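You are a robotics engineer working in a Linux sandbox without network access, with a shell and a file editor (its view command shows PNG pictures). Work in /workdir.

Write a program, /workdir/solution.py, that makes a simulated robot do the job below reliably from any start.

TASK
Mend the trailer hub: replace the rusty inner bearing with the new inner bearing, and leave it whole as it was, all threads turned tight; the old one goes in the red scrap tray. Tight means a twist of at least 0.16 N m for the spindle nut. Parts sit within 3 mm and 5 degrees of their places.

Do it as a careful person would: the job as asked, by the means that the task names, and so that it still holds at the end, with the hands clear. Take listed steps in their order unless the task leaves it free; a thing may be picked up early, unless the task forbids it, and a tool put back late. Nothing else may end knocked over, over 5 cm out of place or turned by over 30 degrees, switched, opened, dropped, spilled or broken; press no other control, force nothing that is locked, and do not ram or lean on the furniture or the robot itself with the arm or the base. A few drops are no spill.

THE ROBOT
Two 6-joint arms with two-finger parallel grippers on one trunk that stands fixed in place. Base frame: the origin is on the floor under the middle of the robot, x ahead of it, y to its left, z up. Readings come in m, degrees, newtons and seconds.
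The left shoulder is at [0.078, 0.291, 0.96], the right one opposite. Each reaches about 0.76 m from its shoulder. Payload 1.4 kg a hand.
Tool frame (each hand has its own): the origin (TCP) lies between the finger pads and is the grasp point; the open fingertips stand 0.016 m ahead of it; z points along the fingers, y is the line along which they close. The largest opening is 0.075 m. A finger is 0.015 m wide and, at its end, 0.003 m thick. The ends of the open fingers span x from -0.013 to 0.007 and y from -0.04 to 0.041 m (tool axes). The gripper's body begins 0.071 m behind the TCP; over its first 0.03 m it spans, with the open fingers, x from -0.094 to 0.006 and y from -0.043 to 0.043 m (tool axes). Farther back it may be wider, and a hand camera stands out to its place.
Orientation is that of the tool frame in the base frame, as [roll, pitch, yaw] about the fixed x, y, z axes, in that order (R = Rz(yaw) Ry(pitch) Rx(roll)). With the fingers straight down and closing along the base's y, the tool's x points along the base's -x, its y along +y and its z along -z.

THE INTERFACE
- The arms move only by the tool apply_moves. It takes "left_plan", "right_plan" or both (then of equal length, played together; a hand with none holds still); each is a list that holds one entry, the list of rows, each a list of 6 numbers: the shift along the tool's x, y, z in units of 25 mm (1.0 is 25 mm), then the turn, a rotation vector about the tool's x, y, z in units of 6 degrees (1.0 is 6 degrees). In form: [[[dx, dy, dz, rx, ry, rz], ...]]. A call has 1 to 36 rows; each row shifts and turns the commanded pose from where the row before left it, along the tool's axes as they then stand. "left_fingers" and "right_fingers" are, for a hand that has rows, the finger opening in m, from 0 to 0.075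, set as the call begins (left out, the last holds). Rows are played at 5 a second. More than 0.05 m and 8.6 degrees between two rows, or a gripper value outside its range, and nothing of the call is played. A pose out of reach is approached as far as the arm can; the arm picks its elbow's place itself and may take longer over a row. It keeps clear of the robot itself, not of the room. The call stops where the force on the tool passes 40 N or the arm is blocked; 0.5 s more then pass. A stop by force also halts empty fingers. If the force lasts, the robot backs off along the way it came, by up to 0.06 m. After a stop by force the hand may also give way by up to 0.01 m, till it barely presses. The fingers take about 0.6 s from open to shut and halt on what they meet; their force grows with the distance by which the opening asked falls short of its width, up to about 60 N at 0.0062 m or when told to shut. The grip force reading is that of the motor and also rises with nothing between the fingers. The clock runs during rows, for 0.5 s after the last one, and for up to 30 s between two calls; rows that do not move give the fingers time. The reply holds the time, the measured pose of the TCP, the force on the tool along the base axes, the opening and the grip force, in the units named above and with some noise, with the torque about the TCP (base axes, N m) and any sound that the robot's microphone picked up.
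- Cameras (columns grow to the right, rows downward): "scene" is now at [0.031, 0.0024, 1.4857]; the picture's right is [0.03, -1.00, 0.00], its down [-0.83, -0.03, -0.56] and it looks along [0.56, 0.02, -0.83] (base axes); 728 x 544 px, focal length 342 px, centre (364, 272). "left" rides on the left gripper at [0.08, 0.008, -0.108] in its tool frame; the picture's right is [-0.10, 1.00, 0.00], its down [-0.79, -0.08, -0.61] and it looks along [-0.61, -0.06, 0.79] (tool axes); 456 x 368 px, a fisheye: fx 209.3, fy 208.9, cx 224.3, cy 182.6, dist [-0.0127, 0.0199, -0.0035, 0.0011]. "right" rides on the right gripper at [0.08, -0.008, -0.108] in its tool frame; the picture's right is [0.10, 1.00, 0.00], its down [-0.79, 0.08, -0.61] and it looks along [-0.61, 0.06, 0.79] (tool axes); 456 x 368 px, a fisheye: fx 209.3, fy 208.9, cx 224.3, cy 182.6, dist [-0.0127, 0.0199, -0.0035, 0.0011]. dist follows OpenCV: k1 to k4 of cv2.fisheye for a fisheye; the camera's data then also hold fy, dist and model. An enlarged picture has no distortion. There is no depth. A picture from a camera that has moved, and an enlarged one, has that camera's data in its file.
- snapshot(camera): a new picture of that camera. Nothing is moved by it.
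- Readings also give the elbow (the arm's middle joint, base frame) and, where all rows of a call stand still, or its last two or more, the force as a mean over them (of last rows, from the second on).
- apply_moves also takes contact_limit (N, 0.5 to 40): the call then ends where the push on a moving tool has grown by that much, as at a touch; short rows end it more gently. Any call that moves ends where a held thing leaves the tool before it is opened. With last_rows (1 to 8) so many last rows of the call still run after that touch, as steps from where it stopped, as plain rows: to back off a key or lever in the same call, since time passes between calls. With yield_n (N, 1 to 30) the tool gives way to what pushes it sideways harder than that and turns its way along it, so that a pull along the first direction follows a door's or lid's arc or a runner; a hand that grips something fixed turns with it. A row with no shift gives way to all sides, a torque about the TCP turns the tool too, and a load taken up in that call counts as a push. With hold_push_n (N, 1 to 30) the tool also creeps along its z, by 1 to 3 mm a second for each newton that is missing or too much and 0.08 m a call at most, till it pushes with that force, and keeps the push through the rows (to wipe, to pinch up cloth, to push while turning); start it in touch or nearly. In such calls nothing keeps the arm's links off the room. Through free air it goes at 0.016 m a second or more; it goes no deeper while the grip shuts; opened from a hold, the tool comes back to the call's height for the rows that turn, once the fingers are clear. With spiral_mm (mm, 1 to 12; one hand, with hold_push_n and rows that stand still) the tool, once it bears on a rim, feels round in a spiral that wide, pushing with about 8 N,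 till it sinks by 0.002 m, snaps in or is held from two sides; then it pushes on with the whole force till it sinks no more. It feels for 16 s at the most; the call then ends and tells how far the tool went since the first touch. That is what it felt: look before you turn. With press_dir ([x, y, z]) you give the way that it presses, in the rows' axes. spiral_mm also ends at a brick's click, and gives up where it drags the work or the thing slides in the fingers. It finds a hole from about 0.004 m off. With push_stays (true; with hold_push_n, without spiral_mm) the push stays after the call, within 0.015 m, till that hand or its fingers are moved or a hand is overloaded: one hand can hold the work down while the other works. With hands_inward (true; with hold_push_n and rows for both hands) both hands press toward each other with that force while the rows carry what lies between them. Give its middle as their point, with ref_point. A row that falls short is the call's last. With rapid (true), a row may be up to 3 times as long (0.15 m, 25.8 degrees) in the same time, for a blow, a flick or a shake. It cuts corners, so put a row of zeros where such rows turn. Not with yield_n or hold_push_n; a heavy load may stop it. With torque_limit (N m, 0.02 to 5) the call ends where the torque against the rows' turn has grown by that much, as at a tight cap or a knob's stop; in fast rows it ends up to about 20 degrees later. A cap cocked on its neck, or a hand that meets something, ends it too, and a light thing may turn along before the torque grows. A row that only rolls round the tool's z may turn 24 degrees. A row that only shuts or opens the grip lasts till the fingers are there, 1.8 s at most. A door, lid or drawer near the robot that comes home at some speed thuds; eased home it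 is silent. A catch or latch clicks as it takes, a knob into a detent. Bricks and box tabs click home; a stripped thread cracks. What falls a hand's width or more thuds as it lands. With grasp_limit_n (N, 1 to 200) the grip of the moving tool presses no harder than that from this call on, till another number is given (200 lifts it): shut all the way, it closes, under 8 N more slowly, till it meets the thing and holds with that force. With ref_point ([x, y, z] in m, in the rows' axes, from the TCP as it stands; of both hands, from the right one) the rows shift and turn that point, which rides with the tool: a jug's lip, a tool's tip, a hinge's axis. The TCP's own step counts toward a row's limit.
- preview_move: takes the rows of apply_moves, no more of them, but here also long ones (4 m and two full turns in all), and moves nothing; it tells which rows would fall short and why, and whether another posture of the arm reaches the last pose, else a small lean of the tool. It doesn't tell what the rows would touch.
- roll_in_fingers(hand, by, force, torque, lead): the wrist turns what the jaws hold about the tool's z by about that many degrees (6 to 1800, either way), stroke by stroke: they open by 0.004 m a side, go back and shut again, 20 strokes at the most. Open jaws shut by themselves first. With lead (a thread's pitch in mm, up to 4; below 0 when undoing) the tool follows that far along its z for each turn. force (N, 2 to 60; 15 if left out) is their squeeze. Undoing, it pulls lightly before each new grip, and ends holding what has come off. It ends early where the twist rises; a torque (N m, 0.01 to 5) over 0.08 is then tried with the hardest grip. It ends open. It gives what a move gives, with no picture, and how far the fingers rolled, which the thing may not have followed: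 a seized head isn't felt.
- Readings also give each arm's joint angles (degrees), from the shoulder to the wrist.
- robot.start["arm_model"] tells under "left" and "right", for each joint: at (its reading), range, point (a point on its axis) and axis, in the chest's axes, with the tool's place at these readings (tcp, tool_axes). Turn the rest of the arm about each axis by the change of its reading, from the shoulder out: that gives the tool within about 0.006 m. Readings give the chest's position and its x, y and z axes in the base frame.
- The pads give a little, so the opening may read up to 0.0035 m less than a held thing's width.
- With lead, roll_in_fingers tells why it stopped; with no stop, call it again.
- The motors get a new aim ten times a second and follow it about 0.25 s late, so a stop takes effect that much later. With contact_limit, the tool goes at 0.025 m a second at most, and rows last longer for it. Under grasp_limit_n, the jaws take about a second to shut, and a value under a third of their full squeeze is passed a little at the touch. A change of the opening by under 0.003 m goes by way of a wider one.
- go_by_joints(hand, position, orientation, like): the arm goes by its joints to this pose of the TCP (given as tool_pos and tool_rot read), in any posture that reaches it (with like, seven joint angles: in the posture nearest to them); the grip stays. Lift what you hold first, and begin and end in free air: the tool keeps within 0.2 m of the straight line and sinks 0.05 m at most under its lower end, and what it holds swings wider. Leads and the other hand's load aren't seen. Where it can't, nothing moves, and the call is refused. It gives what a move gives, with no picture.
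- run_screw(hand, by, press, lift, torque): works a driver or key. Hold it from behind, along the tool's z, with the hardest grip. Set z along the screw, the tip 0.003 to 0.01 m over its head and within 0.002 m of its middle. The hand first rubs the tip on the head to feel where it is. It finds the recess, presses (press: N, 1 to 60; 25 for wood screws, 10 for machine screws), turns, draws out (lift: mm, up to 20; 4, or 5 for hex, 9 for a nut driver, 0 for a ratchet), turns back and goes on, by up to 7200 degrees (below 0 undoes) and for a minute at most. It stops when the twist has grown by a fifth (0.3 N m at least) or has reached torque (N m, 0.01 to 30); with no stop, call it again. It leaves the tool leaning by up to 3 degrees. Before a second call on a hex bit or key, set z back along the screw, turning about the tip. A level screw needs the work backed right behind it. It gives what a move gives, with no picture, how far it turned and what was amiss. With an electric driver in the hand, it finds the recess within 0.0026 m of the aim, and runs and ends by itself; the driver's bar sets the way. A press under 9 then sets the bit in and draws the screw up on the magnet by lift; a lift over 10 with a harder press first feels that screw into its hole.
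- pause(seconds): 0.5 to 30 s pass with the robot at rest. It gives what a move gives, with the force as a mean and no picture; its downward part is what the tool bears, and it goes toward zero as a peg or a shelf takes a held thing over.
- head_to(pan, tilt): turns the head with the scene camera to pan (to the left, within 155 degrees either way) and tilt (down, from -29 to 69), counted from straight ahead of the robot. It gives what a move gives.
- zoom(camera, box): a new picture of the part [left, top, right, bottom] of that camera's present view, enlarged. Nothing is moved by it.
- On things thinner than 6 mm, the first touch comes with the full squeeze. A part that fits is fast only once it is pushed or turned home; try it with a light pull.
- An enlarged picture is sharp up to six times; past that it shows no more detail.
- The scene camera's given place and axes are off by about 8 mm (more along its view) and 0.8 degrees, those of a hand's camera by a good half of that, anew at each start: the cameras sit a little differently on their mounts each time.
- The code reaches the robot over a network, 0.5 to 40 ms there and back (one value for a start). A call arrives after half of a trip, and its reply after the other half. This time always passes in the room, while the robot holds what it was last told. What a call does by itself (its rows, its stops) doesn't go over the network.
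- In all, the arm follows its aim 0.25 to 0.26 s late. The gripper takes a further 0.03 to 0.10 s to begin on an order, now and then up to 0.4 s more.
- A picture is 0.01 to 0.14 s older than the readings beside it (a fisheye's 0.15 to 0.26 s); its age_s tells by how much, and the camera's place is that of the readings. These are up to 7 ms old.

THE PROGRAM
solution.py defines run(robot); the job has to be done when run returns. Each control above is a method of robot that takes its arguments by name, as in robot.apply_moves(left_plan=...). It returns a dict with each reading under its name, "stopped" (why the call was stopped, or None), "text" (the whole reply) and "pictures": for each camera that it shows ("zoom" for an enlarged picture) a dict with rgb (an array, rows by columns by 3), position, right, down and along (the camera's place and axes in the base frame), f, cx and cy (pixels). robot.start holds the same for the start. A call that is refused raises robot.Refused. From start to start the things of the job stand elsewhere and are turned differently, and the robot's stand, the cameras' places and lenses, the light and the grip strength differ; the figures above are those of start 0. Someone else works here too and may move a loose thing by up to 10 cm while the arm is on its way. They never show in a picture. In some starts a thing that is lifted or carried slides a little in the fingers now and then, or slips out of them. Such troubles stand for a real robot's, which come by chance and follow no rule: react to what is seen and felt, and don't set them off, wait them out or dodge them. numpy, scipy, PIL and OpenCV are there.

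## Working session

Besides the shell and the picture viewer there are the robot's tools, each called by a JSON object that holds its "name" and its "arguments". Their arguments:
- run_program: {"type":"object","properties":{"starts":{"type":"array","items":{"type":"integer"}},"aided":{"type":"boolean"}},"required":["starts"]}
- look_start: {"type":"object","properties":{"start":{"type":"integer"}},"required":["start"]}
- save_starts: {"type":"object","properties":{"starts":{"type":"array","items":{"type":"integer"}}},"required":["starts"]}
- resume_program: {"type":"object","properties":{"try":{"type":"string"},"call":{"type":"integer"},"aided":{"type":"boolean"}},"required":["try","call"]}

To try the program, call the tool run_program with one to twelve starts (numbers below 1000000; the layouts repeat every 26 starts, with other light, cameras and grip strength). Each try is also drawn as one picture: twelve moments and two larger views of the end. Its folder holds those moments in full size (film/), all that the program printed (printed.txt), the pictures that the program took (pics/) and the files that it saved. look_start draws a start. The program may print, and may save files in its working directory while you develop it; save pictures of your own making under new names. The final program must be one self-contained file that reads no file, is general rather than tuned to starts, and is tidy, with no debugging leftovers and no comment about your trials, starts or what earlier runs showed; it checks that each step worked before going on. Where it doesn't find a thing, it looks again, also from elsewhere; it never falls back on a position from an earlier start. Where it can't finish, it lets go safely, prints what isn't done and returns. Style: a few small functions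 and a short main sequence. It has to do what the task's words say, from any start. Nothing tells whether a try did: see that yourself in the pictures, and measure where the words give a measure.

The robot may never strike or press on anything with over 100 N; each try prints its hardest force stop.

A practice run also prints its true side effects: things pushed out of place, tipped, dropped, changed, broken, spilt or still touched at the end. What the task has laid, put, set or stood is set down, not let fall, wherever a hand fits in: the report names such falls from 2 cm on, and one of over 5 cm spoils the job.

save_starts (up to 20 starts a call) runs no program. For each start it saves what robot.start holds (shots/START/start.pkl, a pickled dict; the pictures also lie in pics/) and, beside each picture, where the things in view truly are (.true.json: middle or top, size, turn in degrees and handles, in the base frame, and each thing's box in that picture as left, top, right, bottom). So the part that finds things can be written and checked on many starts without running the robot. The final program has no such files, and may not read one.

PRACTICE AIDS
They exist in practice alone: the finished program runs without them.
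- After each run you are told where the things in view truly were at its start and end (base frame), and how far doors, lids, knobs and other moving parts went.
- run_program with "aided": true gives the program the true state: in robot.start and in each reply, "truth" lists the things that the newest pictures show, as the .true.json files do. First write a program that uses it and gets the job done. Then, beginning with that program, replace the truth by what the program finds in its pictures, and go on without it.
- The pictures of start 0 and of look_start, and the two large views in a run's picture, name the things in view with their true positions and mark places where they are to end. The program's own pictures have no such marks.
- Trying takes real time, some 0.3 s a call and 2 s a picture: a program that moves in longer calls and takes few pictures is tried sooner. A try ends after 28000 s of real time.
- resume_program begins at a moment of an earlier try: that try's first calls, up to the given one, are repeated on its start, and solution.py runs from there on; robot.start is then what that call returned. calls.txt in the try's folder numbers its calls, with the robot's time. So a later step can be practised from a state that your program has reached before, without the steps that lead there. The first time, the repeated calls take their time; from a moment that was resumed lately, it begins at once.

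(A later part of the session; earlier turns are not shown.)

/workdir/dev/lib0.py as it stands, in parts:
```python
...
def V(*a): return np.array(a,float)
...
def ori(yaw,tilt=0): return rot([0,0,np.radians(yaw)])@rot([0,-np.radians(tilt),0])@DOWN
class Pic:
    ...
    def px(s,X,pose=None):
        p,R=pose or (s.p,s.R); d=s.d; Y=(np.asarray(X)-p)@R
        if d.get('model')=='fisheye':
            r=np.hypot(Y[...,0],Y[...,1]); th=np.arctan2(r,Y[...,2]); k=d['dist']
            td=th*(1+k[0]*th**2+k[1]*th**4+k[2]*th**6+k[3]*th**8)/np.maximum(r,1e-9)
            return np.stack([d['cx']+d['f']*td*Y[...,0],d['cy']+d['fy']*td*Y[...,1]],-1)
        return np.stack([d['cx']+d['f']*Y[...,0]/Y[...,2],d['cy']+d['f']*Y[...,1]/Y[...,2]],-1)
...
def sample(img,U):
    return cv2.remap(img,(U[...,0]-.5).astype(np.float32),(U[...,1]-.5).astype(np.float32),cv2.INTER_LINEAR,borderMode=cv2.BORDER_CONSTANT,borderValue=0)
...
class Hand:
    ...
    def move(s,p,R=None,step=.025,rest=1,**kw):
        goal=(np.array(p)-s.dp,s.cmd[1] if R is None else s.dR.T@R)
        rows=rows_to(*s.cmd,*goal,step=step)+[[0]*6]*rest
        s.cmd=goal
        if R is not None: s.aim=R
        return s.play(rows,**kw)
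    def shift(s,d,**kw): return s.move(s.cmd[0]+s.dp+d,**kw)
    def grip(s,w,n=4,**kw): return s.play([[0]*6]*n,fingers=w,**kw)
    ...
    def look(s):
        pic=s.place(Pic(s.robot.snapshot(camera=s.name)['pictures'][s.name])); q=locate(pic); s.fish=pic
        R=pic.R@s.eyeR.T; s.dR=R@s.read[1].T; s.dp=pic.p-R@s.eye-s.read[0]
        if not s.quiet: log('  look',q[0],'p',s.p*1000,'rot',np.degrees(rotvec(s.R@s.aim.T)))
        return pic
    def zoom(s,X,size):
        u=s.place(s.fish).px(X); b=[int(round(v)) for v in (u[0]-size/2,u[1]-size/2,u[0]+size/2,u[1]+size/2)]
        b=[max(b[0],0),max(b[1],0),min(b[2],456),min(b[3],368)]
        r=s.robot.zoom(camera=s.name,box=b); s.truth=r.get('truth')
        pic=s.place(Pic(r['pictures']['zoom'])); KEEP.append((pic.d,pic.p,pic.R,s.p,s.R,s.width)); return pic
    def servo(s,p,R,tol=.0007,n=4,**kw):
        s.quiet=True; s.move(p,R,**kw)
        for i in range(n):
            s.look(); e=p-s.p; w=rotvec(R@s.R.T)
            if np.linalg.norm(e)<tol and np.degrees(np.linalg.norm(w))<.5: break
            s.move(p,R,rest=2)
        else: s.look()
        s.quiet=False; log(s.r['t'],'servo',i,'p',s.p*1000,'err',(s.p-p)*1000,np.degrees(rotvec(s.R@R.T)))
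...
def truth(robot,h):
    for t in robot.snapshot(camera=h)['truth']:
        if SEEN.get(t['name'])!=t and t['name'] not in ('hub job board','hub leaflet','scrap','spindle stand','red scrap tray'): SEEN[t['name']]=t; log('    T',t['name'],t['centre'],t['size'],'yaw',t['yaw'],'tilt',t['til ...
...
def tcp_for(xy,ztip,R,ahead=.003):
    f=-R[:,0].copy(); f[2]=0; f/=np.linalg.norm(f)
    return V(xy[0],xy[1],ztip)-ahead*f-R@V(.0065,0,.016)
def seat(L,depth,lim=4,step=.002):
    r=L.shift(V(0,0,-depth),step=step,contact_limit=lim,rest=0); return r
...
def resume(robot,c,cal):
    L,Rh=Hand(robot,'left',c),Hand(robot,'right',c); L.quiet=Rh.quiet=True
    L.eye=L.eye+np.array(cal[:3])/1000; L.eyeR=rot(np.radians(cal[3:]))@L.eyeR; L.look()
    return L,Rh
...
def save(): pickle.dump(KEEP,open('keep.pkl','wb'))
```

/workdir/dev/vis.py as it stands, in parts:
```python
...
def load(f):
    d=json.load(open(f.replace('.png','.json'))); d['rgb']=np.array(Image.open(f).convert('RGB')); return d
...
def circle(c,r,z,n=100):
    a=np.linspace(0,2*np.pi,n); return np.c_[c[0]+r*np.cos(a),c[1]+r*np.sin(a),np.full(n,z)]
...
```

```bash
cd /workdir; cat dev/exp9.py; cat dev/vis.py; cat dev/kin.py; cat runs/015_start6/log.txt | tail -60
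```

```text
def run(robot):
    L,Rh=resume(robot,V(.54,.115,.749),[1.6,-2.9,-5.1,.3,0,-.4])
    def stage(name,ztip,w,xy,zpark,R,lift,ahead=.003,force=30,exp=None):
        L.quiet=True; L.move(tcp_for(O,.125,R),R,fingers=w); L.servo(tcp_for(O,.125,R),R,n=1); L.zoom(V(0,0,ztip-.005),130)
        for k in range(4):
            L.servo(tcp_for(O,ztip,R,ahead),R,n=2); L.grip(0,n=1,grasp_limit_n=force)
            if abs(L.width-exp)<.0015: break
            ztip+=.001 if L.width>exp else -.0015; L.grip(w,n=1)
        L.look(); p=L.p.copy(); L.quiet=False; L.move(V(p[0],p[1],p[2]+lift),step=.005); L.look(); L.zoom(L.p-V(0,0,.02),130); truth(robot,'left')
        if xy is not None:
            park(L,xy,zpark,R,w,L.p[2]); L.quiet=True; L.move(tcp_for(xy,zpark+.04,R),R); L.look(); L.zoom(V(*xy,zpark),130);  L.move(tcp_for(xy,.125,R),R)
        save()
    L.quiet=True; L.shift(V(0,0,.03))
    R=ori(0,22)
    stage('nut',.099,.045,V(-.14,.20),.0025,ori(-30,22),.03,exp=.0297)
    stage('washer',.0868,.052,V(-.14,.13),.001,R,.04,ahead=.001,exp=.0378)
    stage('outer',.078,.055,V(-.14,.06),.011,R,.06,exp=.0405)
    L.move(tcp_for(O,.125,R),R,fingers=.068); L.servo(tcp_for(O,.125,R),R,n=1); L.zoom(V(0,0,.07),130); L.zoom(V(0,0,.07),220)
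    save()
import json, numpy as np, cv2
from PIL import Image
from kin import *
def load(f):
    d=json.load(open(f.replace('.png','.json'))); d['rgb']=np.array(Image.open(f).convert('RGB')); return d
def cam(d):
    R=np.array([d['right'],d['down'],d['along']]).T
    return np.array(d['position']),Rot.from_matrix(R).as_matrix()
def proj(d,X,pose=None):
    p,R=pose or cam(d); Y=(np.asarray(X)-p)@R
    if d.get('model')=='fisheye':
        r=np.hypot(Y[...,0],Y[...,1]); th=np.arctan2(r,Y[...,2]); k=d['dist']
        td=th*(1+k[0]*th**2+k[1]*th**4+k[2]*th**6+k[3]*th**8); s=td/np.maximum(r,1e-9)
        return np.stack([d['cx']+d['f']*s*Y[...,0],d['cy']+d['fy']*s*Y[...,1]],-1)
    return np.stack([d['cx']+d['f']*Y[...,0]/Y[...,2],d['cy']+d['f']*Y[...,1]/Y[...,2]],-1)
def circle(c,r,z,n=100):
    a=np.linspace(0,2*np.pi,n); return np.c_[c[0]+r*np.cos(a),c[1]+r*np.sin(a),np.full(n,z)]
def rect(c,a,b,z,n=30):
    P=np.array([[-a,-b],[a,-b],[a,b],[-a,b],[-a,-b]])/2+c[:2]
    return np.vstack([np.c_[np.linspace(P[i],P[i+1],n),np.full(n,z)] for i in range(4)])
def draw(d,curves,pose=None,s=2,col=(255,0,255)):
    im=cv2.resize(d['rgb'],None,fx=s,fy=s,interpolation=cv2.INTER_CUBIC)
    for C in curves:
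        for u in proj(d,C,pose):
            if np.abs(u).max()<5000: cv2.circle(im,(int(u[0]*s),int(u[1]*s)),1,col,-1)
    return im
import numpy as np
from scipy.spatial.transform import Rotation as Rot
def rot(v): return Rot.from_rotvec(v).as_matrix()
def rotvec(R): return Rot.from_matrix(R).as_rotvec()
J=[0,1,3,4,5,6]
class Kin:
    def __init__(s, start, hand):
        m=start['arm_model'][hand]
        s.at=np.radians(np.array(m['at'])[J]); s.range=np.radians(np.array(m['range'])[J])
        C=np.array(start['chest axes']).T; c=np.array(start['chest position'])
        s.pt=np.array(m['point'])[J]@C.T+c; s.ax=np.array(m['axis'])[J]@C.T
        s.ax/=np.linalg.norm(s.ax,axis=1)[:,None]
        s.tcp=C@np.array(m['tcp'])+c; s.R=Rot.from_matrix(C@np.array(m['tool_axes']).T).as_matrix()
    def fk(s,q):
        R=np.eye(3); t=np.zeros(3); P=[];A=[]
        for p,a,d in zip(s.pt,s.ax,q-s.at):
            P.append(R@p+t); A.append(R@a)
            r=rot(a*d); t=t+R@(p-r@p); R=R@r
        p=R@s.tcp+t; P=np.array(P);A=np.array(A)
        return p,R@s.R,np.vstack([np.cross(A,p-P).T,A.T])
    def ik(s,p,R,q=None):
        q=(s.at if q is None else q).copy()
        for i in range(100):
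            pp,RR,Jm=s.fk(q); e=np.r_[p-pp,rotvec(R@RR.T)]
            if np.abs(e).max()<1e-5: break
            W=np.diag([1,1,1,.3,.3,.3]); A=W@Jm
            dq=np.linalg.solve(A.T@A+1e-5*np.eye(6),A.T@W@e)
            q=np.clip(q+dq*min(1,.3/np.abs(dq).max()),s.range[:,0],s.range[:,1])
        return q,np.linalg.norm(e[:3])+.3*np.linalg.norm(e[3:])
DOWN=np.diag([-1.,1,-1])
def ori(yaw,tilt=0):
    "fingers down, leaning away from the camera side by tilt"
    return rot([0,0,np.radians(yaw)])@rot([0,-np.radians(tilt),0])@DOWN
222.5 l p [ -5.3   1.  114.6] lag [-2.1 -0.6 -0.6] F [ 3.1 -1.2  1.3] [0.0, 0.03, -0.01] w 0.0295 29.3  
  look [85, 108] p [ -4.8   1.8 114.8] rot [-0.3  0.6  0. ]
224.5 l p [ -6.7   1.7 142.4] lag [-1.9 -0.1 -2.4] F [ 2.8 -0.1 -0.4] [0.0, 0.0, 0.04] w 0.0295 29.6  
  look [75, 125] p [ -6.7   0.9 142.8] rot [-0.2  0.9  0.1]
    T new inner bearing [0.496, -0.043, 0.758] [0.045, 0.045, 0.018] yaw 50.0 tilt 0 [0.749, 0.767]
    T four stud aluminum hub [0.539, 0.115, 0.805] [0.132, 0.132, 0.066] yaw -90.0 tilt 0 [0.772, 0.838]
    T small outer bearing [0.539, 0.115, 0.825] [0.041, 0.041, 0.019] yaw -90.0 tilt 0 [0.816, 0.835]
    T gold thrust washer [0.539, 0.115, 0.837] [0.038, 0.038, 0.004] yaw -90.0 tilt 0 [0.835, 0.839]
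    T spindle nut [0.538, 0.114, 0.88] [0.035, 0.03, 0.013] yaw 30.0 tilt 0 [0.873, 0.886]
    T tall dust cap [0.562, 0.402, 0.776] [0.055, 0.055, 0.054] yaw -90.0 tilt 0 [0.749, 0.803]
231.3 servo 0 p [-148.7  197.6   25.3] err [-6.1 -3.9 -2.5] [-0.5  1.1 -0.1]
233.2 l p [-148.5  198.    18.7] lag [0. 0. 0.] F [-0.1 -0.6  1.9] [0.06, -0.01, 0.04] w 0.0295 29.1 stopped in row 6 (le 
  look [7, 107] p [-147.4  201.6   16.6] rot [-0.7  0.9 -0.2]
234.8 l p [-148.5  200.3   16.8] lag [-1.1 -1.3  0.2] F [-1.3 -0.9  1.8] [0.02, 0.05, 0.01] w 0.0453 0.1  
    T spindle nut [0.394, 0.312, 0.755] [0.035, 0.03, 0.013] yaw 30.0 tilt 0 [0.749, 0.762]
    T red nut lock [0.397, 0.385, 0.755] [0.027, 0.027, 0.012] yaw -90.0 tilt 0 [0.749, 0.761]
245.8 servo 0 p [ -1.9  -1.3 140.4] err [ 1.  -1.3 -1.8] [ 0.5  0.  -0.1]
249.5 servo 1 p [  2.3   0.3 105.9] err [3.3 0.3 1.8] [ 0.  -0.4  0.2]
251.9 l p [ 13.5  -2.4 107.6] lag [14.3 -2.4  3.5] F [ 4.5 -1.   1.8] [0.04, 0.03, 0.01] w 0.0 15.7  
253.1 l p [  4.1  -0.3 104.8] lag [ 4.9 -0.3  0.7] F [-3.6  1.3  0.4] [-0.01, -0.03, 0.05] w 0.0515 0.2  
256.4 servo 1 p [  0.4   0.6 101.4] err [ 1.4  0.6 -1.2] [ 0.2 -0.   0.2]
258.8 l p [ 14.2  -1.  106.2] lag [15.5 -1.1  3.7] F [ 6.  -0.2  0.5] [-0.01, 0.02, -0.01] w 0.0 33.4  
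260.0 l p [  3.5  -0.1 101.7] lag [ 4.8 -0.2 -0.8] F [ 1.8 -0.8 -0.2] [0.01, -0.05, 0.03] w 0.0517 0.0  
263.3 servo 1 p [  1.5   0.6 100.9] err [ 2.5  0.6 -0.2] [ 0.  -0.4  0.2]
264.5 l p [ 0.5  1.4 99.7] lag [ 1.7  1.2 -1.1] F [-1.3  0.2 -0.9] [0.02, -0.05, 0.02] w 0.0396 26.1  
265.5 l p [  1.1  -0.2 101.2] lag [ 2.3 -0.4  0.4] F [-2.3  1.9 -0.3] [0.0, 0.01, -0.01] w 0.0517 0.1  
268.8 servo 1 p [  0.6  -0.2 100.7] err [ 1.6 -0.2 -1.4] [ 0.1 -0.   0.1]
271.4 l p [ 13.9  -1.7 105.3] lag [15.1 -1.1  3.5] F [1.4 0.1 0.6] [0.03, -0.06, 0.03] w 0.0007 0.3  
272.7 l p [  3.6   0.5 102.1] lag [4.8 1.1 0.3] F [ 0.9 -0.7 -0.5] [0.02, -0.01, 0.02] w 0.0524 0.1  
  look [82, 95] p [  3.9   1.8 102.2] rot [ 0.5 -0.8  0.3]
275.3 l p [  6.3   2.2 142.8] lag [2.4 0.4 0.6] F [-2.7  0.4 -0.8] [0.0, -0.04, -0.03] w 0.0524 0.0  
  look [47, 111] p [  6.1  -0.  143.2] rot [ 0.  -0.4  0. ]
    T small outer bearing [0.539, 0.115, 0.825] [0.041, 0.041, 0.019] yaw -81.0 tilt 0 [0.816, 0.835]
    T gold thrust washer [0.539, 0.115, 0.837] [0.038, 0.038, 0.004] yaw -79.0 tilt 0 [0.835, 0.839]
281.6 servo 0 p [-142.   131.1   25.2] err [ 1.   1.1 -1.1] [0.1 0.5 0.2]
283.5 l p [-141.4  131.2   18.4] lag [0. 0. 0.] F [0.2 0.7 1.9] [0.01, 0.05, 0.01] w 0.0524 0.0 stopped in row 6 (le 
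  look [0, 117] p [-140.9  130.7   18.1] rot [0.  0.  0.3]
284.9 l p [-140.9  130.7   18.1] lag [0. 0. 0.] F [0.4 0.9 1.7] [-0.01, 0.02, 0.01] w 0.0524 0.2  
295.5 servo 0 p [ -3.4  -1.8 141.6] err [-0.5 -1.8 -0.7] [ 0.1 -0.3 -0.2]
297.9 servo 1 p [-2.6 -0.1 95.2] err [ 0.3 -0.1 -0.1] [-0.  -0.1  0.2]
299.4 l p [ 3.9 -1.2 96. ] lag [ 6.7 -1.5  0.6] F [-1.4  0.6 -0.7] [0.04, -0.07, 0.04] w 0.0372 26.1  
300.3 l p [-1.4  0.4 93.3] lag [ 1.4  0.1 -2.1] F [ 1.8 -0.4 -0.6] [0.02, -0.06, 0.03] w 0.0552 0.1  
303.8 servo 1 p [-3.4  1.9 91.4] err [-0.5  1.9 -2.4] [ 0.3 -0.1  0.3]
305.2 l p [-3.1  0.7 92.2] lag [ 0.   0.7 -1.6] F [ 3.3 -1.9  0. ] [0.09, -0.02, 0.05] w 0.0491 29.2  
306.4 l p [-3.6  0.2 92.9] lag [-0.5  0.2 -0.9] F [-0.8  0.8 -0.6] [0.01, 0.03, 0.01] w 0.055 0.1  
307.4 servo 0 p [-3.1 -0.  94.1] err [-0.2 -0.  -0.7] [-0.2 -0.4  0.2]
308.8 l p [-3.1  0.5 94.8] lag [-0.1  0.8 -0.2] F [ 1.1 -0.6  3.5] [0.04, 0.0, 0.0] w 0.0403 28.4  
  look [81, 96] p [-3.4  0.3 95.3] rot [-0.  -0.3  0. ]
312.0 l p [ -4.7   0.5 153.3] lag [-1.3  0.2 -2. ] F [-1.5  0.3 -1.6] [-0.04, -0.07, -0.02] w 0.0403 29.1  
  look [68, 110] p [ -2.    0.6 152.8] rot [-0.1  0.6 -0.2]
    T small outer bearing [0.538, 0.116, 0.883] [0.041, 0.041, 0.019] yaw -83.0 tilt 0 [0.873, 0.893]
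    T gold thrust washer [0.539, 0.115, 0.895] [0.038, 0.038, 0.004] yaw -80.0 tilt 0 [0.892, 0.897]
    T rusty inner bearing [0.539, 0.115, 0.79] [0.045, 0.045, 0.018] yaw -90.0 tilt 0 [0.781, 0.799]
318.2 servo 0 p [-144.3   59.8   35.8] err [-1.3 -0.2 -0.4] [-0.1  1.  -0.1]
320.1 l p [-145.    60.2   27.8] lag [0. 0. 0.] F [-2.3  0.9  1.8] [-0.02, -0.01, 0.0] w 0.0403 29.1 stopped in row 7 (le 
  look [19, 124] p [-144.2   61.5   28.1] rot [ 0.2  0.6 -0. ]
321.7 l p [-144.3   61.6   27.7] lag [-0.1  0.1 -0.4] F [ 0.9 -0.3 -0.5] [-0.02, 0.05, 0.0] w 0.0552 0.0  
    T small outer bearing [0.394, 0.176, 0.758] [0.041, 0.041, 0.019] yaw -82.0 tilt 0 [0.749, 0.768]
    T gold thrust washer [0.395, 0.176, 0.77] [0.038, 0.038, 0.004] yaw -79.0 tilt 0 [0.768, 0.772]
331.7 servo 0 p [ -2.4   0.9 143.5] err [0.5 0.9 1.2] [-0.3 -0.8  0.1]
```

View /workdir/start0/pics/000_scene.png

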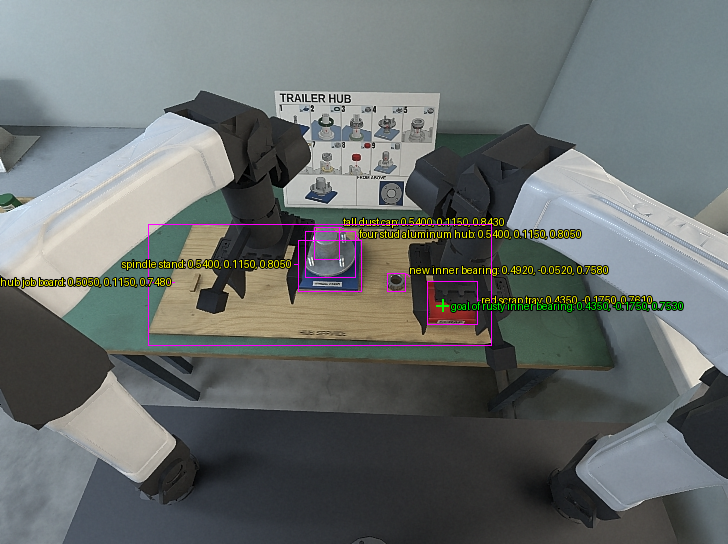

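```bash
cd /workdir; ls runs/015_start6 runs/015_start6/pics | head -80; tail -5 runs/015_start6/calls.txt | cut -c1-300; ls shots/6 shots/6/pics; cat shots/6/pics/*scene.true.json | head -60
```

```text
runs/015_start6:
calls.txt
film
film.png
keep.pkl
log.txt
pics
printed.txt
solution.py

runs/015_start6/pics:
173_left.json
173_left.png
177_left.json
177_left.png
179_left.json
179_left.png
180_zoom.json
180_zoom.png
182_left.json
182_left.png
184_left.json
184_left.png
186_left.json
186_left.png
189_left.json
189_left.png
191_left.json
191_left.png
192_zoom.json
192_zoom.png
193_left.json
193_left.png
197_left.json
197_left.png
199_left.json
199_left.png
201_left.json
201_left.png
204_left.json
204_left.png
208_left.json
208_left.png
209_zoom.json
209_zoom.png
213_left.json
213_left.png
215_left.json
215_left.png
216_zoom.json
216_zoom.png
218_left.json
218_left.png
221_left.json
221_left.png
223_left.json
223_left.png
227_left.json
227_left.png
229_left.json
229_left.png
231_left.json
231_left.png
235_left.json
235_left.png
238_left.json
238_left.png
240_left.json
240_left.png
244_left.json
244_left.png
246_left.json
246_left.png
248_left.json
248_left.png
251_left.json
251_left.png
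253_left.json
253_left.png
254_zoom.json
284 330.5 s snapshot
285 331.7 s apply_moves
286 331.7 s snapshot
287 331.8 s zoom
288 331.8 s zoom
shots/6:
pics
start.pkl

shots/6/pics:
000_left.json
000_left.png
000_left.true.json
000_right.json
000_right.png
000_right.true.json
000_scene.json
000_scene.png
000_scene.true.json
{"time_s": 0.0, "things": [{"name": "new inner bearing", "centre": [0.496, -0.043, 0.758], "size": [0.045, 0.045, 0.018], "yaw": 50.0, "tilt": 0, "foot_top_z": [0.749, 0.767], "box": [347, 270, 358, 286]}, {"name": "four stud aluminum hub", "centre": [0.54, 0.115, 0.805], "size": [0.132, 0.132, 0.066], "yaw": -90.0, "tilt": 0, "foot_top_z": [0.772, 0.838], "box": [270, 239, 320, 281]}, {"name": "tall dust cap", "centre": [0.54, 0.115, 0.843], "size": [0.055, 0.055, 0.054], "yaw": -90.0, "tilt": 0, "foot_top_z": [0.816, 0.87], "box": [280, 237, 305, 265]}, {"name": "scrap", "top": [0.435, -0.175, 0.753], "size": [0.124, 0.094], "yaw": -90.0}, {"name": "red scrap tray", "centre": [0.435, -0.175, 0.761], "size": [0.13, 0.1, 0.025], "yaw": -90.0, "tilt": 0, "foot_top_z": [0.749, 0.774], "box": [381, 286, 434, 312]}, {"name": "hub job board", "centre": [0.505, 0.115, 0.748], "size": [0.8, 0.33, 0.017], "yaw": -90.0, "tilt": 0, "foot_top_z": [0.74, 0.757], "box": [131, 227, 454, 353]}, {"name": "spindle stand", "centre": [0.54, 0.115, 0.805], "size": [0.15, 0.15, 0.112], "yaw": -90.0, "tilt": 0, "foot_top_z": [0.749, 0.861], "box": [269, 246, 326, 295]}]}
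```

```bash
cd /workdir; python3 dev/mont.py 2 1.5 runs/015_start6/pics/287_zoom.png runs/015_start6/pics/288_zoom.png; cat dev/mont.py
```

```text
import sys
from PIL import Image, ImageDraw
def mont(files,out='/tmp/m.png',cols=3,scale=1.0):
    ims=[Image.open(f).convert('RGB') for f in files]
    ims=[i.resize((int(i.width*scale),int(i.height*scale)),Image.LANCZOS) if scale!=1 else i for i in ims]
    w=max(i.width for i in ims);h=max(i.height for i in ims); cols=min(cols,len(ims))
    W=Image.new('RGB',(w*cols,h*((len(ims)+cols-1)//cols)))
    for k,(i,f) in enumerate(zip(ims,files)):
        ImageDraw.Draw(i).text((2,2),f.split('/')[-1],fill=(255,255,0))
        W.paste(i,(w*(k%cols),h*(k//cols)))
    W.save(out)
if __name__=='__main__':
    mont(sys.argv[3:],cols=int(sys.argv[1]),scale=float(sys.argv[2]))Traceback (most recent call last):
  File "/workdir/dev/mont.py", line 13, in <module>
    mont(sys.argv[3:],cols=int(sys.argv[1]),scale=float(sys.argv[2]))
    ~~~~^^^^^^^^^^^^^^^^^^^^^^^^^^^^^^^^^^^^^^^^^^^^^^^^^^^^^^^^^^^^^
  File "/workdir/dev/mont.py", line 4, in mont
    ims=[Image.open(f).convert('RGB') for f in files]
         ~~~~~~~~~~^^^
    fp = builtins.open(filename, "rb")
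FileNotFoundError: [Errno 2] No such file or directory: 'runs/015_start6/pics/287_zoom.png'
```

View /tmp/m.png

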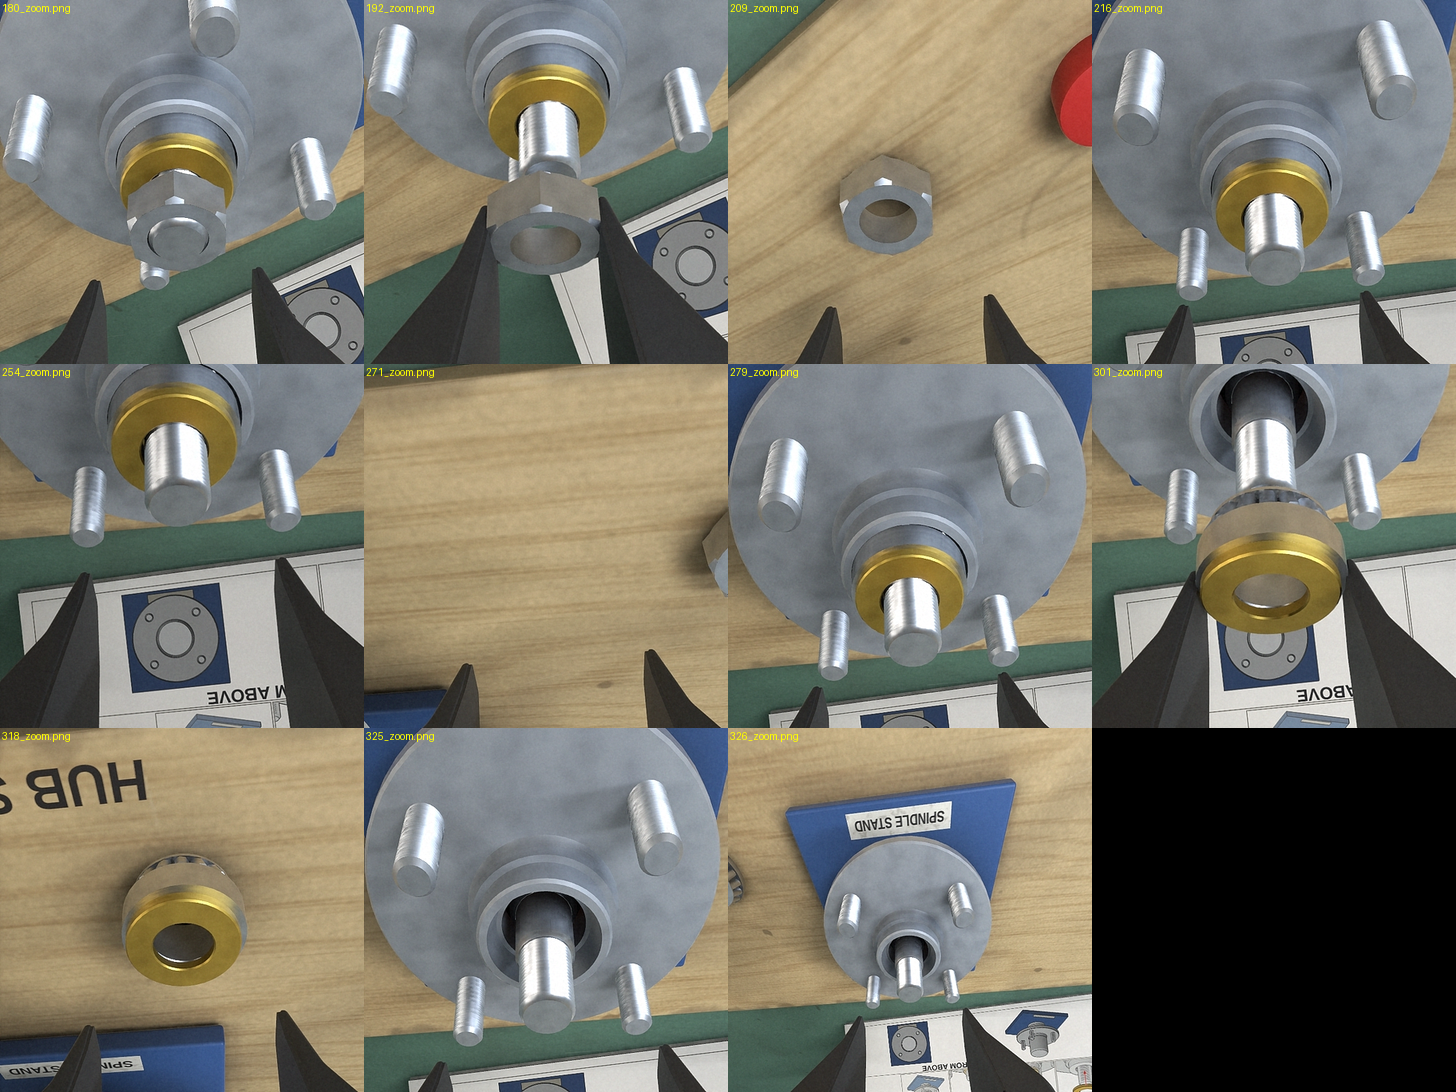

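```bash
cd /workdir; cat > dev/exp10.py <<'EOF'
def run(robot):
    L,Rh=resume(robot,V(.54,.115,.749),[1.6,-2.9,-5.1,.3,0,-.4])
    R=ori(0,24)
    truth(robot,'left')
    L.servo(tcp_for(O,.066,R,.004),R,n=3); L.zoom(V(0,0,.07),130)
    L.grip(0,n=1,grasp_limit_n=60); L.look(); L.zoom(V(0,0,.07),130); truth(robot,'left')
    p=L.p.copy()
    for dz in (.01,.03,.06,.085,.105):
        L.move(p+V(0,0,dz),R,step=.005); L.look(); L.zoom(V(0,0,.07+dz),200); truth(robot,'left'); save()
    xy=V(.03,.17)
    q=tcp_for(xy,.066-.023+.012,R,.004)
    L.move(V(q[0],q[1],L.p[2]),R,step=.015); L.look(); truth(robot,'left'); L.move(q,R,step=.015); L.look(); L.zoom(V(*xy,.05),200)
    seat(L,.02); L.look(); truth(robot,'left'); L.grip(.068,n=1); truth(robot,'left'); L.shift(V(0,0,.05)); L.look(); L.zoom(V(*xy,.05),200)
    L.move(tcp_for(xy,.135,R),R); L.move(tcp_for(O,.135,R),R); L.look(); L.zoom(V(0,0,.05),130); truth(robot,'left')
    L.move(tcp_for(V(-.06,0),.10,R),R); L.look(); L.zoom(V(0,0,.05),130);L.zoom(V(0,0,.04),70);
    save()
EOF
cat dev/lib0.py dev/exp10.py > solution.py
```

```text
(no output)
```

{"name": "resume_program", "arguments": {"try": "015_start6", "call": 288, "aided": true}}

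```text
start 6: the program ran to its end; ended at 359 s after 58 calls; force stops 0; side effects: none; picture: runs/016_start6/film.png
truly, at the start (base frame, m): new inner bearing middle [0.496, -0.043, 0.758], turned 50.0 degrees; four stud aluminum hub middle [0.54, 0.115, 0.805], turned -90.0 degrees; tall dust cap middle [0.54, 0.115, 0.843], turned -90.0 degrees; scrap top [0.435, -0.175, 0.753], turned -90.0 degrees; red scrap tray middle [0.435, -0.175, 0.761], turned -90.0 degrees; hub job board middle [0.505, 0.115, 0.748], turned -90.0 degrees; spindle stand middle [0.54, 0.115, 0.805], turned -90.0 degrees
truly, at the end (base frame, m): green grease seal middle [0.539, 0.115, 0.775], turned -89.0 degrees; new inner bearing middle [0.496, -0.043, 0.758], turned 50.0 degrees; four stud aluminum hub middle [0.559, 0.284, 0.782], turned -90.0 degrees; small outer bearing middle [0.39, 0.175, 0.758], turned -91.0 degrees; gold thrust washer middle [0.391, 0.175, 0.77], turned -90.0 degrees; spindle nut middle [0.395, 0.312, 0.755], turned 30.0 degrees; red nut lock middle [0.397, 0.385, 0.755], turned -90.0 degrees; tall dust cap middle [0.562, 0.402, 0.776], turned -90.0 degrees; rusty inner bearing middle [0.539, 0.115, 0.79], turned -89.0 degrees; scrap top [0.435, -0.175, 0.753], turned -90.0 degrees; spindle stand middle [0.54, 0.115, 0.805], turned -90.0 degrees; hub job board middle [0.505, 0.115, 0.748], turned -90.0 degrees; red scrap tray middle [0.435, -0.175, 0.761], turned -90.0 degrees; hub leaflet middle [0.807, 0.207, 0.873], turned -85.0 degrees
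```

```bash
cd /workdir; R=$(ls -d runs/*|tail -1); cat $R/log.txt; python3 dev/mont.py 4 .8 $R/pics/*zoom.png
```

```text
    T new inner bearing [0.496, -0.043, 0.758] [0.045, 0.045, 0.018] yaw 50.0 tilt 0 [0.749, 0.767]
    T four stud aluminum hub [0.539, 0.115, 0.805] [0.132, 0.132, 0.066] yaw -90.0 tilt 0 [0.772, 0.838]
    T small outer bearing [0.39, 0.175, 0.758] [0.041, 0.041, 0.019] yaw -91.0 tilt 0 [0.749, 0.768]
    T gold thrust washer [0.391, 0.175, 0.77] [0.038, 0.038, 0.004] yaw -90.0 tilt 0 [0.768, 0.772]
    T spindle nut [0.395, 0.312, 0.755] [0.035, 0.03, 0.013] yaw 30.0 tilt 0 [0.749, 0.762]
    T red nut lock [0.397, 0.385, 0.755] [0.027, 0.027, 0.012] yaw -90.0 tilt 0 [0.749, 0.761]
    T tall dust cap [0.562, 0.402, 0.776] [0.055, 0.055, 0.054] yaw -90.0 tilt 0 [0.749, 0.803]
    T rusty inner bearing [0.539, 0.115, 0.79] [0.045, 0.045, 0.018] yaw -90.0 tilt 0 [0.781, 0.799]
332.6 servo 2 p [-5.4  1.2 83.5] err [-0.8  1.2  0.2] [-0.   0.1 -0. ]
334.1 l p [-6.   1.  82.1] lag [-1.5  0.9 -1.2] F [ 2.8 -1.4  1. ] [0.1, 0.02, -0.02] w 0.0546 51.2  
  look [51, 90] p [-5.9  0.5 82. ] rot [-0.2 -0.1  0. ]
    T four stud aluminum hub [0.539, 0.116, 0.805] [0.132, 0.132, 0.066] yaw -90.0 tilt 0 [0.772, 0.838]
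335.4 l p [-6.1  0.6 85.2] lag [-0.2  0.1 -6.8] F [ 2.7 -0.8 -7.6] [-0.05, -0.13, -0.03] w 0.0546 51.1  
  look [54, 89] p [-6.8  0.5 83.4] rot [-0.2  0.2  0.2]
    T four stud aluminum hub [0.538, 0.116, 0.806] [0.132, 0.132, 0.066] yaw -90.0 tilt 1 [0.772, 0.841]
337.3 l p [-10.2   1.4 104.2] lag [-4.4  0.9 -7.8] F [ 1.6 -0.7 -6.5] [-0.01, -0.08, 0.02] w 0.0546 50.9  
  look [77, 87] p [-10.9   1.7 104.3] rot [0.2 1.1 0.1]
    T four stud aluminum hub [0.535, 0.117, 0.827] [0.132, 0.132, 0.066] yaw -90.0 tilt 1 [0.793, 0.862]
339.4 l p [-12.2   1.6 133.3] lag [-6.3  1.1 -8.7] F [ 0.6  0.9 -7.3] [-0.04, -0.02, -0.01] w 0.0546 51.3  
  look [80, 87] p [ -9.7   2.3 133.4] rot [ 0.4  2.1 -0. ]
    T four stud aluminum hub [0.533, 0.118, 0.857] [0.132, 0.132, 0.066] yaw -90.0 tilt 1 [0.823, 0.891]
341.4 l p [-13.2   2.6 159.9] lag [-7.3  2.1 -7.1] F [-0.4  0.4 -8. ] [-0.05, -0.01, -0.01] w 0.0546 50.9  
  look [72, 91] p [-13.3   1.7 159.7] rot [ 0.6  2.1 -0.2]
    T four stud aluminum hub [0.53, 0.117, 0.883] [0.132, 0.132, 0.066] yaw -90.0 tilt 1 [0.849, 0.917]
343.3 l p [-13.4   2.  181.2] lag [-7.5  1.5 -5.7] F [-2.7  1.6 -6.8] [0.01, -0.02, 0.0] w 0.0546 50.7  
  look [74, 95] p [-13.5   1.9 182.2] rot [ 0.5  2.  -0.3]
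    T green grease seal [0.539, 0.115, 0.775] [0.049, 0.049, 0.009] yaw -89.0 tilt 0 [0.771, 0.78]
    T four stud aluminum hub [0.529, 0.117, 0.905] [0.132, 0.132, 0.066] yaw -90.0 tilt 1 [0.871, 0.94]
346.6 l p [ 17.2 170.2 176. ] lag [-8.3  0.2 -6.2] F [-0.3 -1.  -5.9] [0.0, 0.0, 0.02] w 0.0546 50.8  
  look [106, 89] p [ 17.3 171.  176.7] rot [-0.1  2.   0.2]
    T four stud aluminum hub [0.56, 0.284, 0.899] [0.132, 0.132, 0.066] yaw -90.0 tilt 1 [0.865, 0.933]
    T rusty inner bearing [0.539, 0.115, 0.79] [0.045, 0.045, 0.018] yaw -89.0 tilt 0 [0.781, 0.799]
349.1 l p [ 17.3 169.9  66.4] lag [-8.2 -0.1 -5.9] F [-0.4 -0.2 -5.2] [0.0, 0.02, -0.01] w 0.0546 50.7  
  look [34, 78] p [ 18.8 171.4  66.9] rot [-0.1  2.5 -0.5]
351.1 l p [ 18.3 171.2  58.6] lag [0. 0. 0.] F [ 0.   0.9 -1. ] [-0.12, 0.0, 0.02] w 0.0546 50.5 stopped in row 7 (le 
  look [16, 67] p [ 18.3 172.1  59.3] rot [-0.1  2.1 -0.6]
    T four stud aluminum hub [0.559, 0.283, 0.782] [0.132, 0.132, 0.066] yaw -90.0 tilt 1 [0.749, 0.816]
352.1 l p [ 18.3 172.1  59.2] lag [ 0.   0.  -0.1] F [ 0.3  0.2 -0.2] [-0.01, 0.0, 0.03] w 0.0675 0.2  
    T four stud aluminum hub [0.559, 0.284, 0.782] [0.132, 0.132, 0.066] yaw -90.0 tilt 0 [0.749, 0.815]
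353.5 l p [ 18.5 173.  107.5] lag [ 0.2  0.9 -1.8] F [ 0.8  0.6 -0.9] [-0.01, -0.01, 0.03] w 0.0675 0.0  
  look [89, 97] p [ 16.2 169.2 106.3] rot [0.4 1.5 0.3]
354.8 l p [ 25.6 171.3 151.6] lag [-0.8  1.3 -0.6] F [-0.9 -0.6 -1.5] [0.0, 0.0, 0.03] w 0.0675 0.0  
356.9 l p [ -1.5  -0.9 152. ] lag [ 2.1 -0.9 -0.2] F [-3.7  1.6 -0.1] [-0.03, 0.0, -0.02] w 0.0675 0.0  
  look [148, 116] p [ -0.9  -2.  152. ] rot [ 0.4  0.3 -0.2]
358.4 l p [-63.5   0.1 116.7] lag [ 0.   0.1 -0.5] F [ 2.1 -0.2 -0.6] [-0.02, 0.05, 0.01] w 0.0675 0.0  
  look [145, 96] p [-62.6   2.1 115.6] rot [0.4 0.2 0.2]
```

View /tmp/m.png

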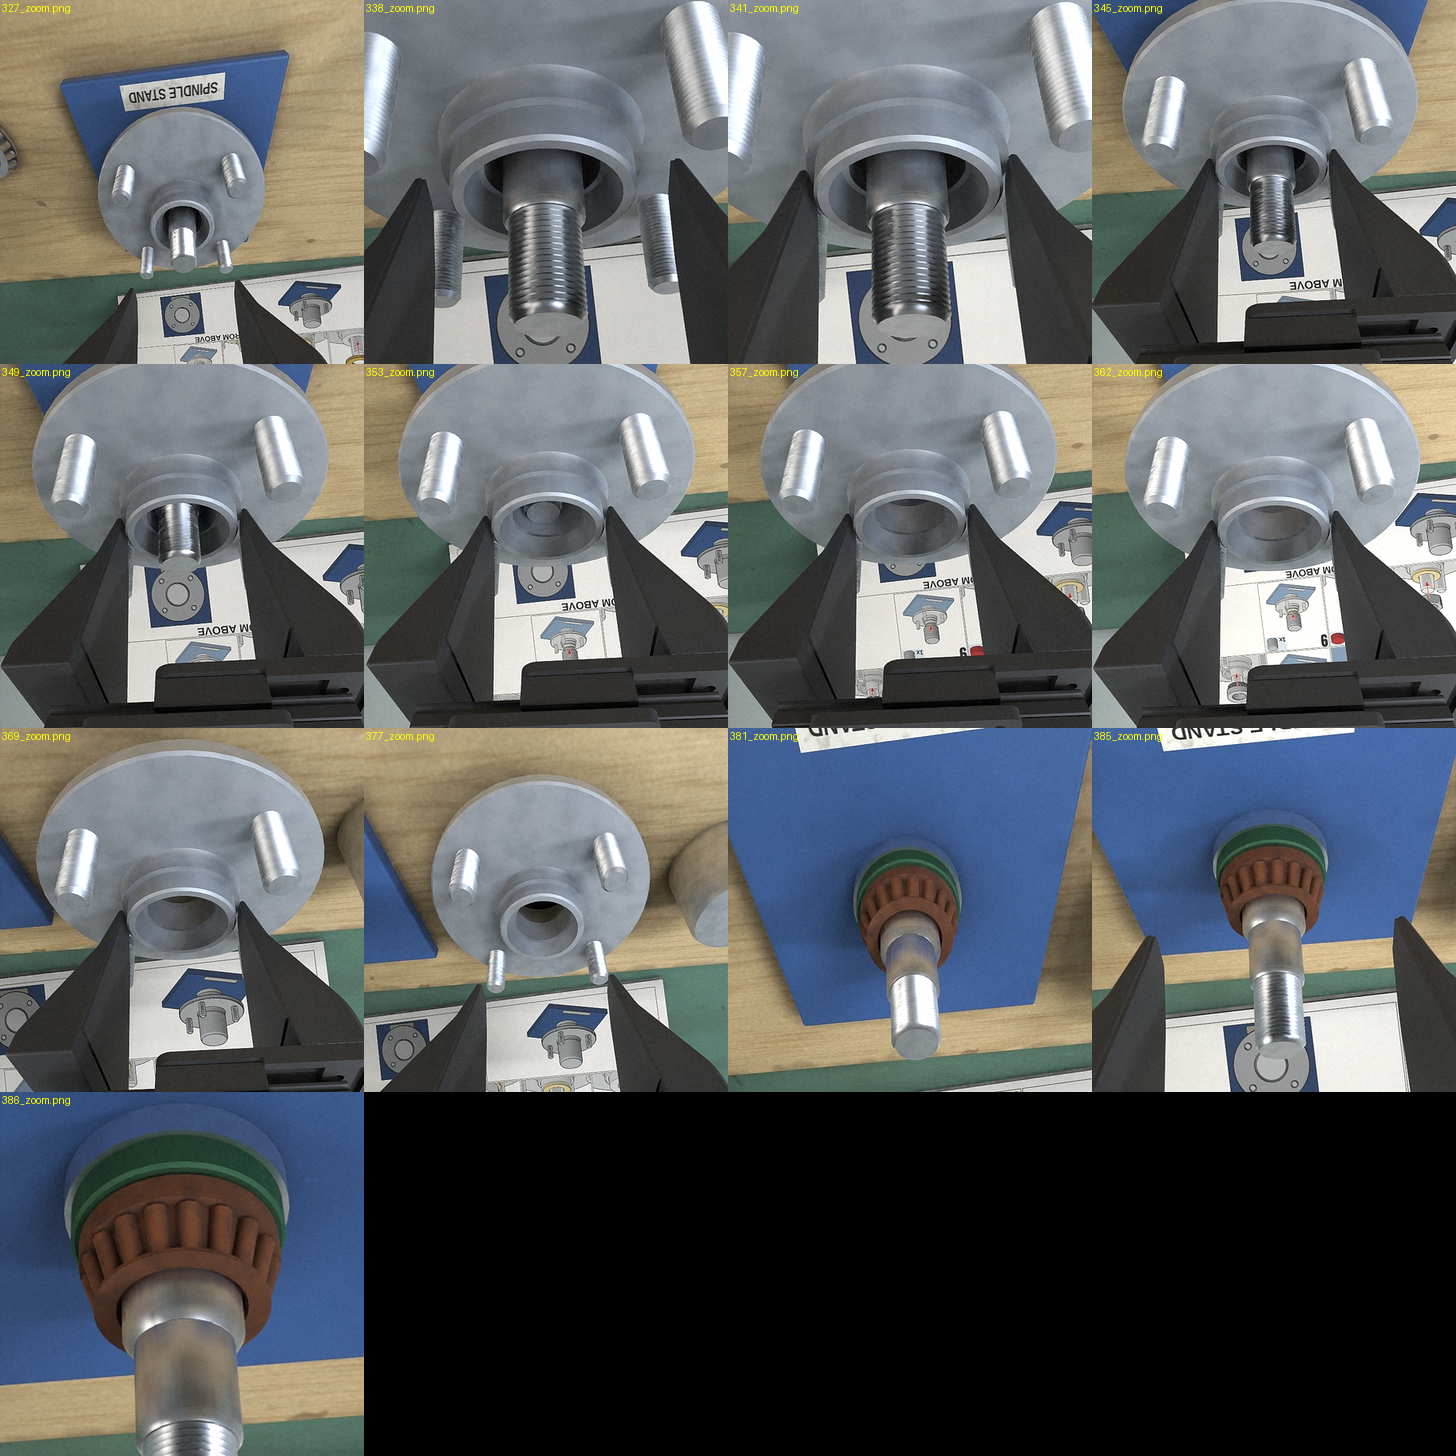

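```bash
cd /workdir
cat > dev/prof.py <<'EOF'
import sys,pickle,numpy as np,cv2
sys.path.insert(0,'/workdir/dev')
from lib0 import *
from scipy.optimize import minimize
from scipy.ndimage import maximum_filter
def pics(run):
    out=[]
    for d,p,R,tp,tR,w in pickle.load(open(f'/workdir/runs/{run}/keep.pkl','rb')):
        q=Pic(d); q.p,q.R=p,R; q.tp,q.tR,q.w=tp,tR,w; out.append(q)
    return out
def grads(q,s=1.2):
    g=cv2.GaussianBlur(np.sqrt(q.rgb.astype(np.float32)),(0,0),s)
    q.gx,q.gy=cv2.Sobel(g,-1,1,0)/8,cv2.Sobel(g,-1,0,1)/8
def score(q,c,rs,zs,half=80):
    a0=np.arctan2(q.p[1]-c[1],q.p[0]-c[0]); a=a0+np.radians(np.linspace(-half,half,60))
    S=np.zeros((len(zs),len(rs)))
    for i,z in enumerate(zs):
        X=np.stack([c[0]+rs[:,None]*np.cos(a),c[1]+rs[:,None]*np.sin(a),np.full((len(rs),len(a)),z)],-1)
        U=q.px(X); t=np.gradient(U,axis=1); t/=np.linalg.norm(t,axis=2,keepdims=True)
        g=sample(q.gx,U)*t[...,1:]-sample(q.gy,U)*t[...,:1]
        S[i]=np.sqrt(np.linalg.norm(g,axis=2)).mean(1)
    return S
def show(q,c,prof,s=2,col=(255,0,255)):
    im=cv2.resize(q.rgb,None,fx=s,fy=s,interpolation=cv2.INTER_CUBIC)
    a=np.linspace(0,2*np.pi,90)
    for r,z in prof:
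        for u in q.px(np.c_[c[0]+r*np.cos(a),c[1]+r*np.sin(a),0*a+z]):
            cv2.circle(im,(int(u[0]*s),int(u[1]*s)),1,col,-1)
    return im
def peaks(qs,c,r0,r1,z0,z1,n=14):
    rs=np.arange(r0,r1,.0002); zs=np.arange(z0,z1,.0002)
    S=sum(score(q,c,rs,zs) for q in qs)/len(qs)
    m=(S==maximum_filter(S,7)); i,j=np.nonzero(m); o=np.argsort(-S[i,j])[:n]
    return sorted([(round(rs[j[k]],4),round(zs[i[k]],4),round(S[i[k],j[k]],2)) for k in o],key=lambda t:t[1])
EOF
python3 - <<'EOF'
import sys; sys.path.insert(0,'/workdir/dev')
from prof import *
from PIL import Image
Q=pics('016_start6'); print(len(Q))
for q in Q: grads(q)
c=V(0,0)
for qs in ([Q[-1]],[Q[-2]],[Q[-3]],Q[-3:]):
    print([tuple(float(x) for x in p) for p in peaks(qs,c,.007,.03,.008,.115,16)])
EOF
```

```text
12
[(0.0246, 0.0198, 0.91), (0.0262, 0.02, 0.81), (0.0214, 0.0238, 0.73), (0.0222, 0.0264, 0.77), (0.0248, 0.0276, 0.93), (0.0238, 0.0282, 0.88), (0.0228, 0.0292, 0.99), (0.0248, 0.0312, 0.8), (0.0132, 0.0462, 0.78), (0.0146, 0.0474, 0.96), (0.0148, 0.0488, 0.78), (0.0138, 0.0502, 0.78), (0.0148, 0.0506, 0.76), (0.011, 0.058, 1.01), (0.0074, 0.0802, 0.9), (0.009, 0.0812, 0.95)]
[(0.0246, 0.02, 1.02), (0.0264, 0.0204, 0.89), (0.0266, 0.0222, 0.89), (0.0218, 0.0242, 0.87), (0.023, 0.0254, 0.87), (0.0248, 0.0276, 0.97), (0.024, 0.0286, 1.02), (0.0228, 0.0292, 0.92), (0.0248, 0.0314, 0.89), (0.0148, 0.0474, 0.86), (0.0138, 0.0498, 0.99), (0.0148, 0.051, 0.92), (0.011, 0.0582, 0.97), (0.0072, 0.079, 0.9), (0.0086, 0.081, 0.85), (0.007, 0.1072, 0.91)]
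[(0.0248, 0.019, 1.03), (0.0264, 0.0228, 0.9), (0.0248, 0.0262, 0.91), (0.0242, 0.0278, 0.88), (0.0258, 0.0284, 0.87), (0.0094, 0.0366, 0.87), (0.012, 0.041, 0.96), (0.0124, 0.0418, 0.96), (0.0148, 0.046, 1.13), (0.0136, 0.0466, 1.05), (0.015, 0.049, 0.94), (0.0138, 0.0502, 1.12), (0.0108, 0.0564, 0.94), (0.009, 0.0798, 1.3), (0.007, 0.1048, 0.98), (0.0096, 0.1082, 0.91)]
[(0.0244, 0.0178, 0.86), (0.0248, 0.02, 0.92), (0.0264, 0.0202, 0.82), (0.0238, 0.0264, 0.83), (0.0228, 0.0272, 0.85), (0.0256, 0.0284, 0.86), (0.024, 0.0286, 0.87), (0.023, 0.0294, 0.87), (0.0246, 0.0312, 0.84), (0.0148, 0.0476, 0.88), (0.0136, 0.048, 0.92), (0.0138, 0.05, 0.96), (0.0148, 0.051, 0.89), (0.0112, 0.0582, 0.91), (0.009, 0.08, 0.92), (0.01, 0.0818, 0.89)]
```

```bash
cd /workdir; python3 - <<'EOF'
import sys; sys.path.insert(0,'/workdir/dev')
from prof import *
from PIL import Image
Q=pics('016_start6')
c=V(-.0006,0)
prof=[(.0245,.022),(.0245,.031),(.0225,.032),(.0225,.036),(.018,.050),(.0135,.050),(.0125,.056),(.011,.058),(.011,.080),(.0095,.082),(.0095,.110),(.008,.112)]
Image.fromarray(np.hstack([show(Q[-1],c,prof),show(Q[-2],c,prof)])).save('/tmp/m.png')
EOF
```

```text
(no output)
```

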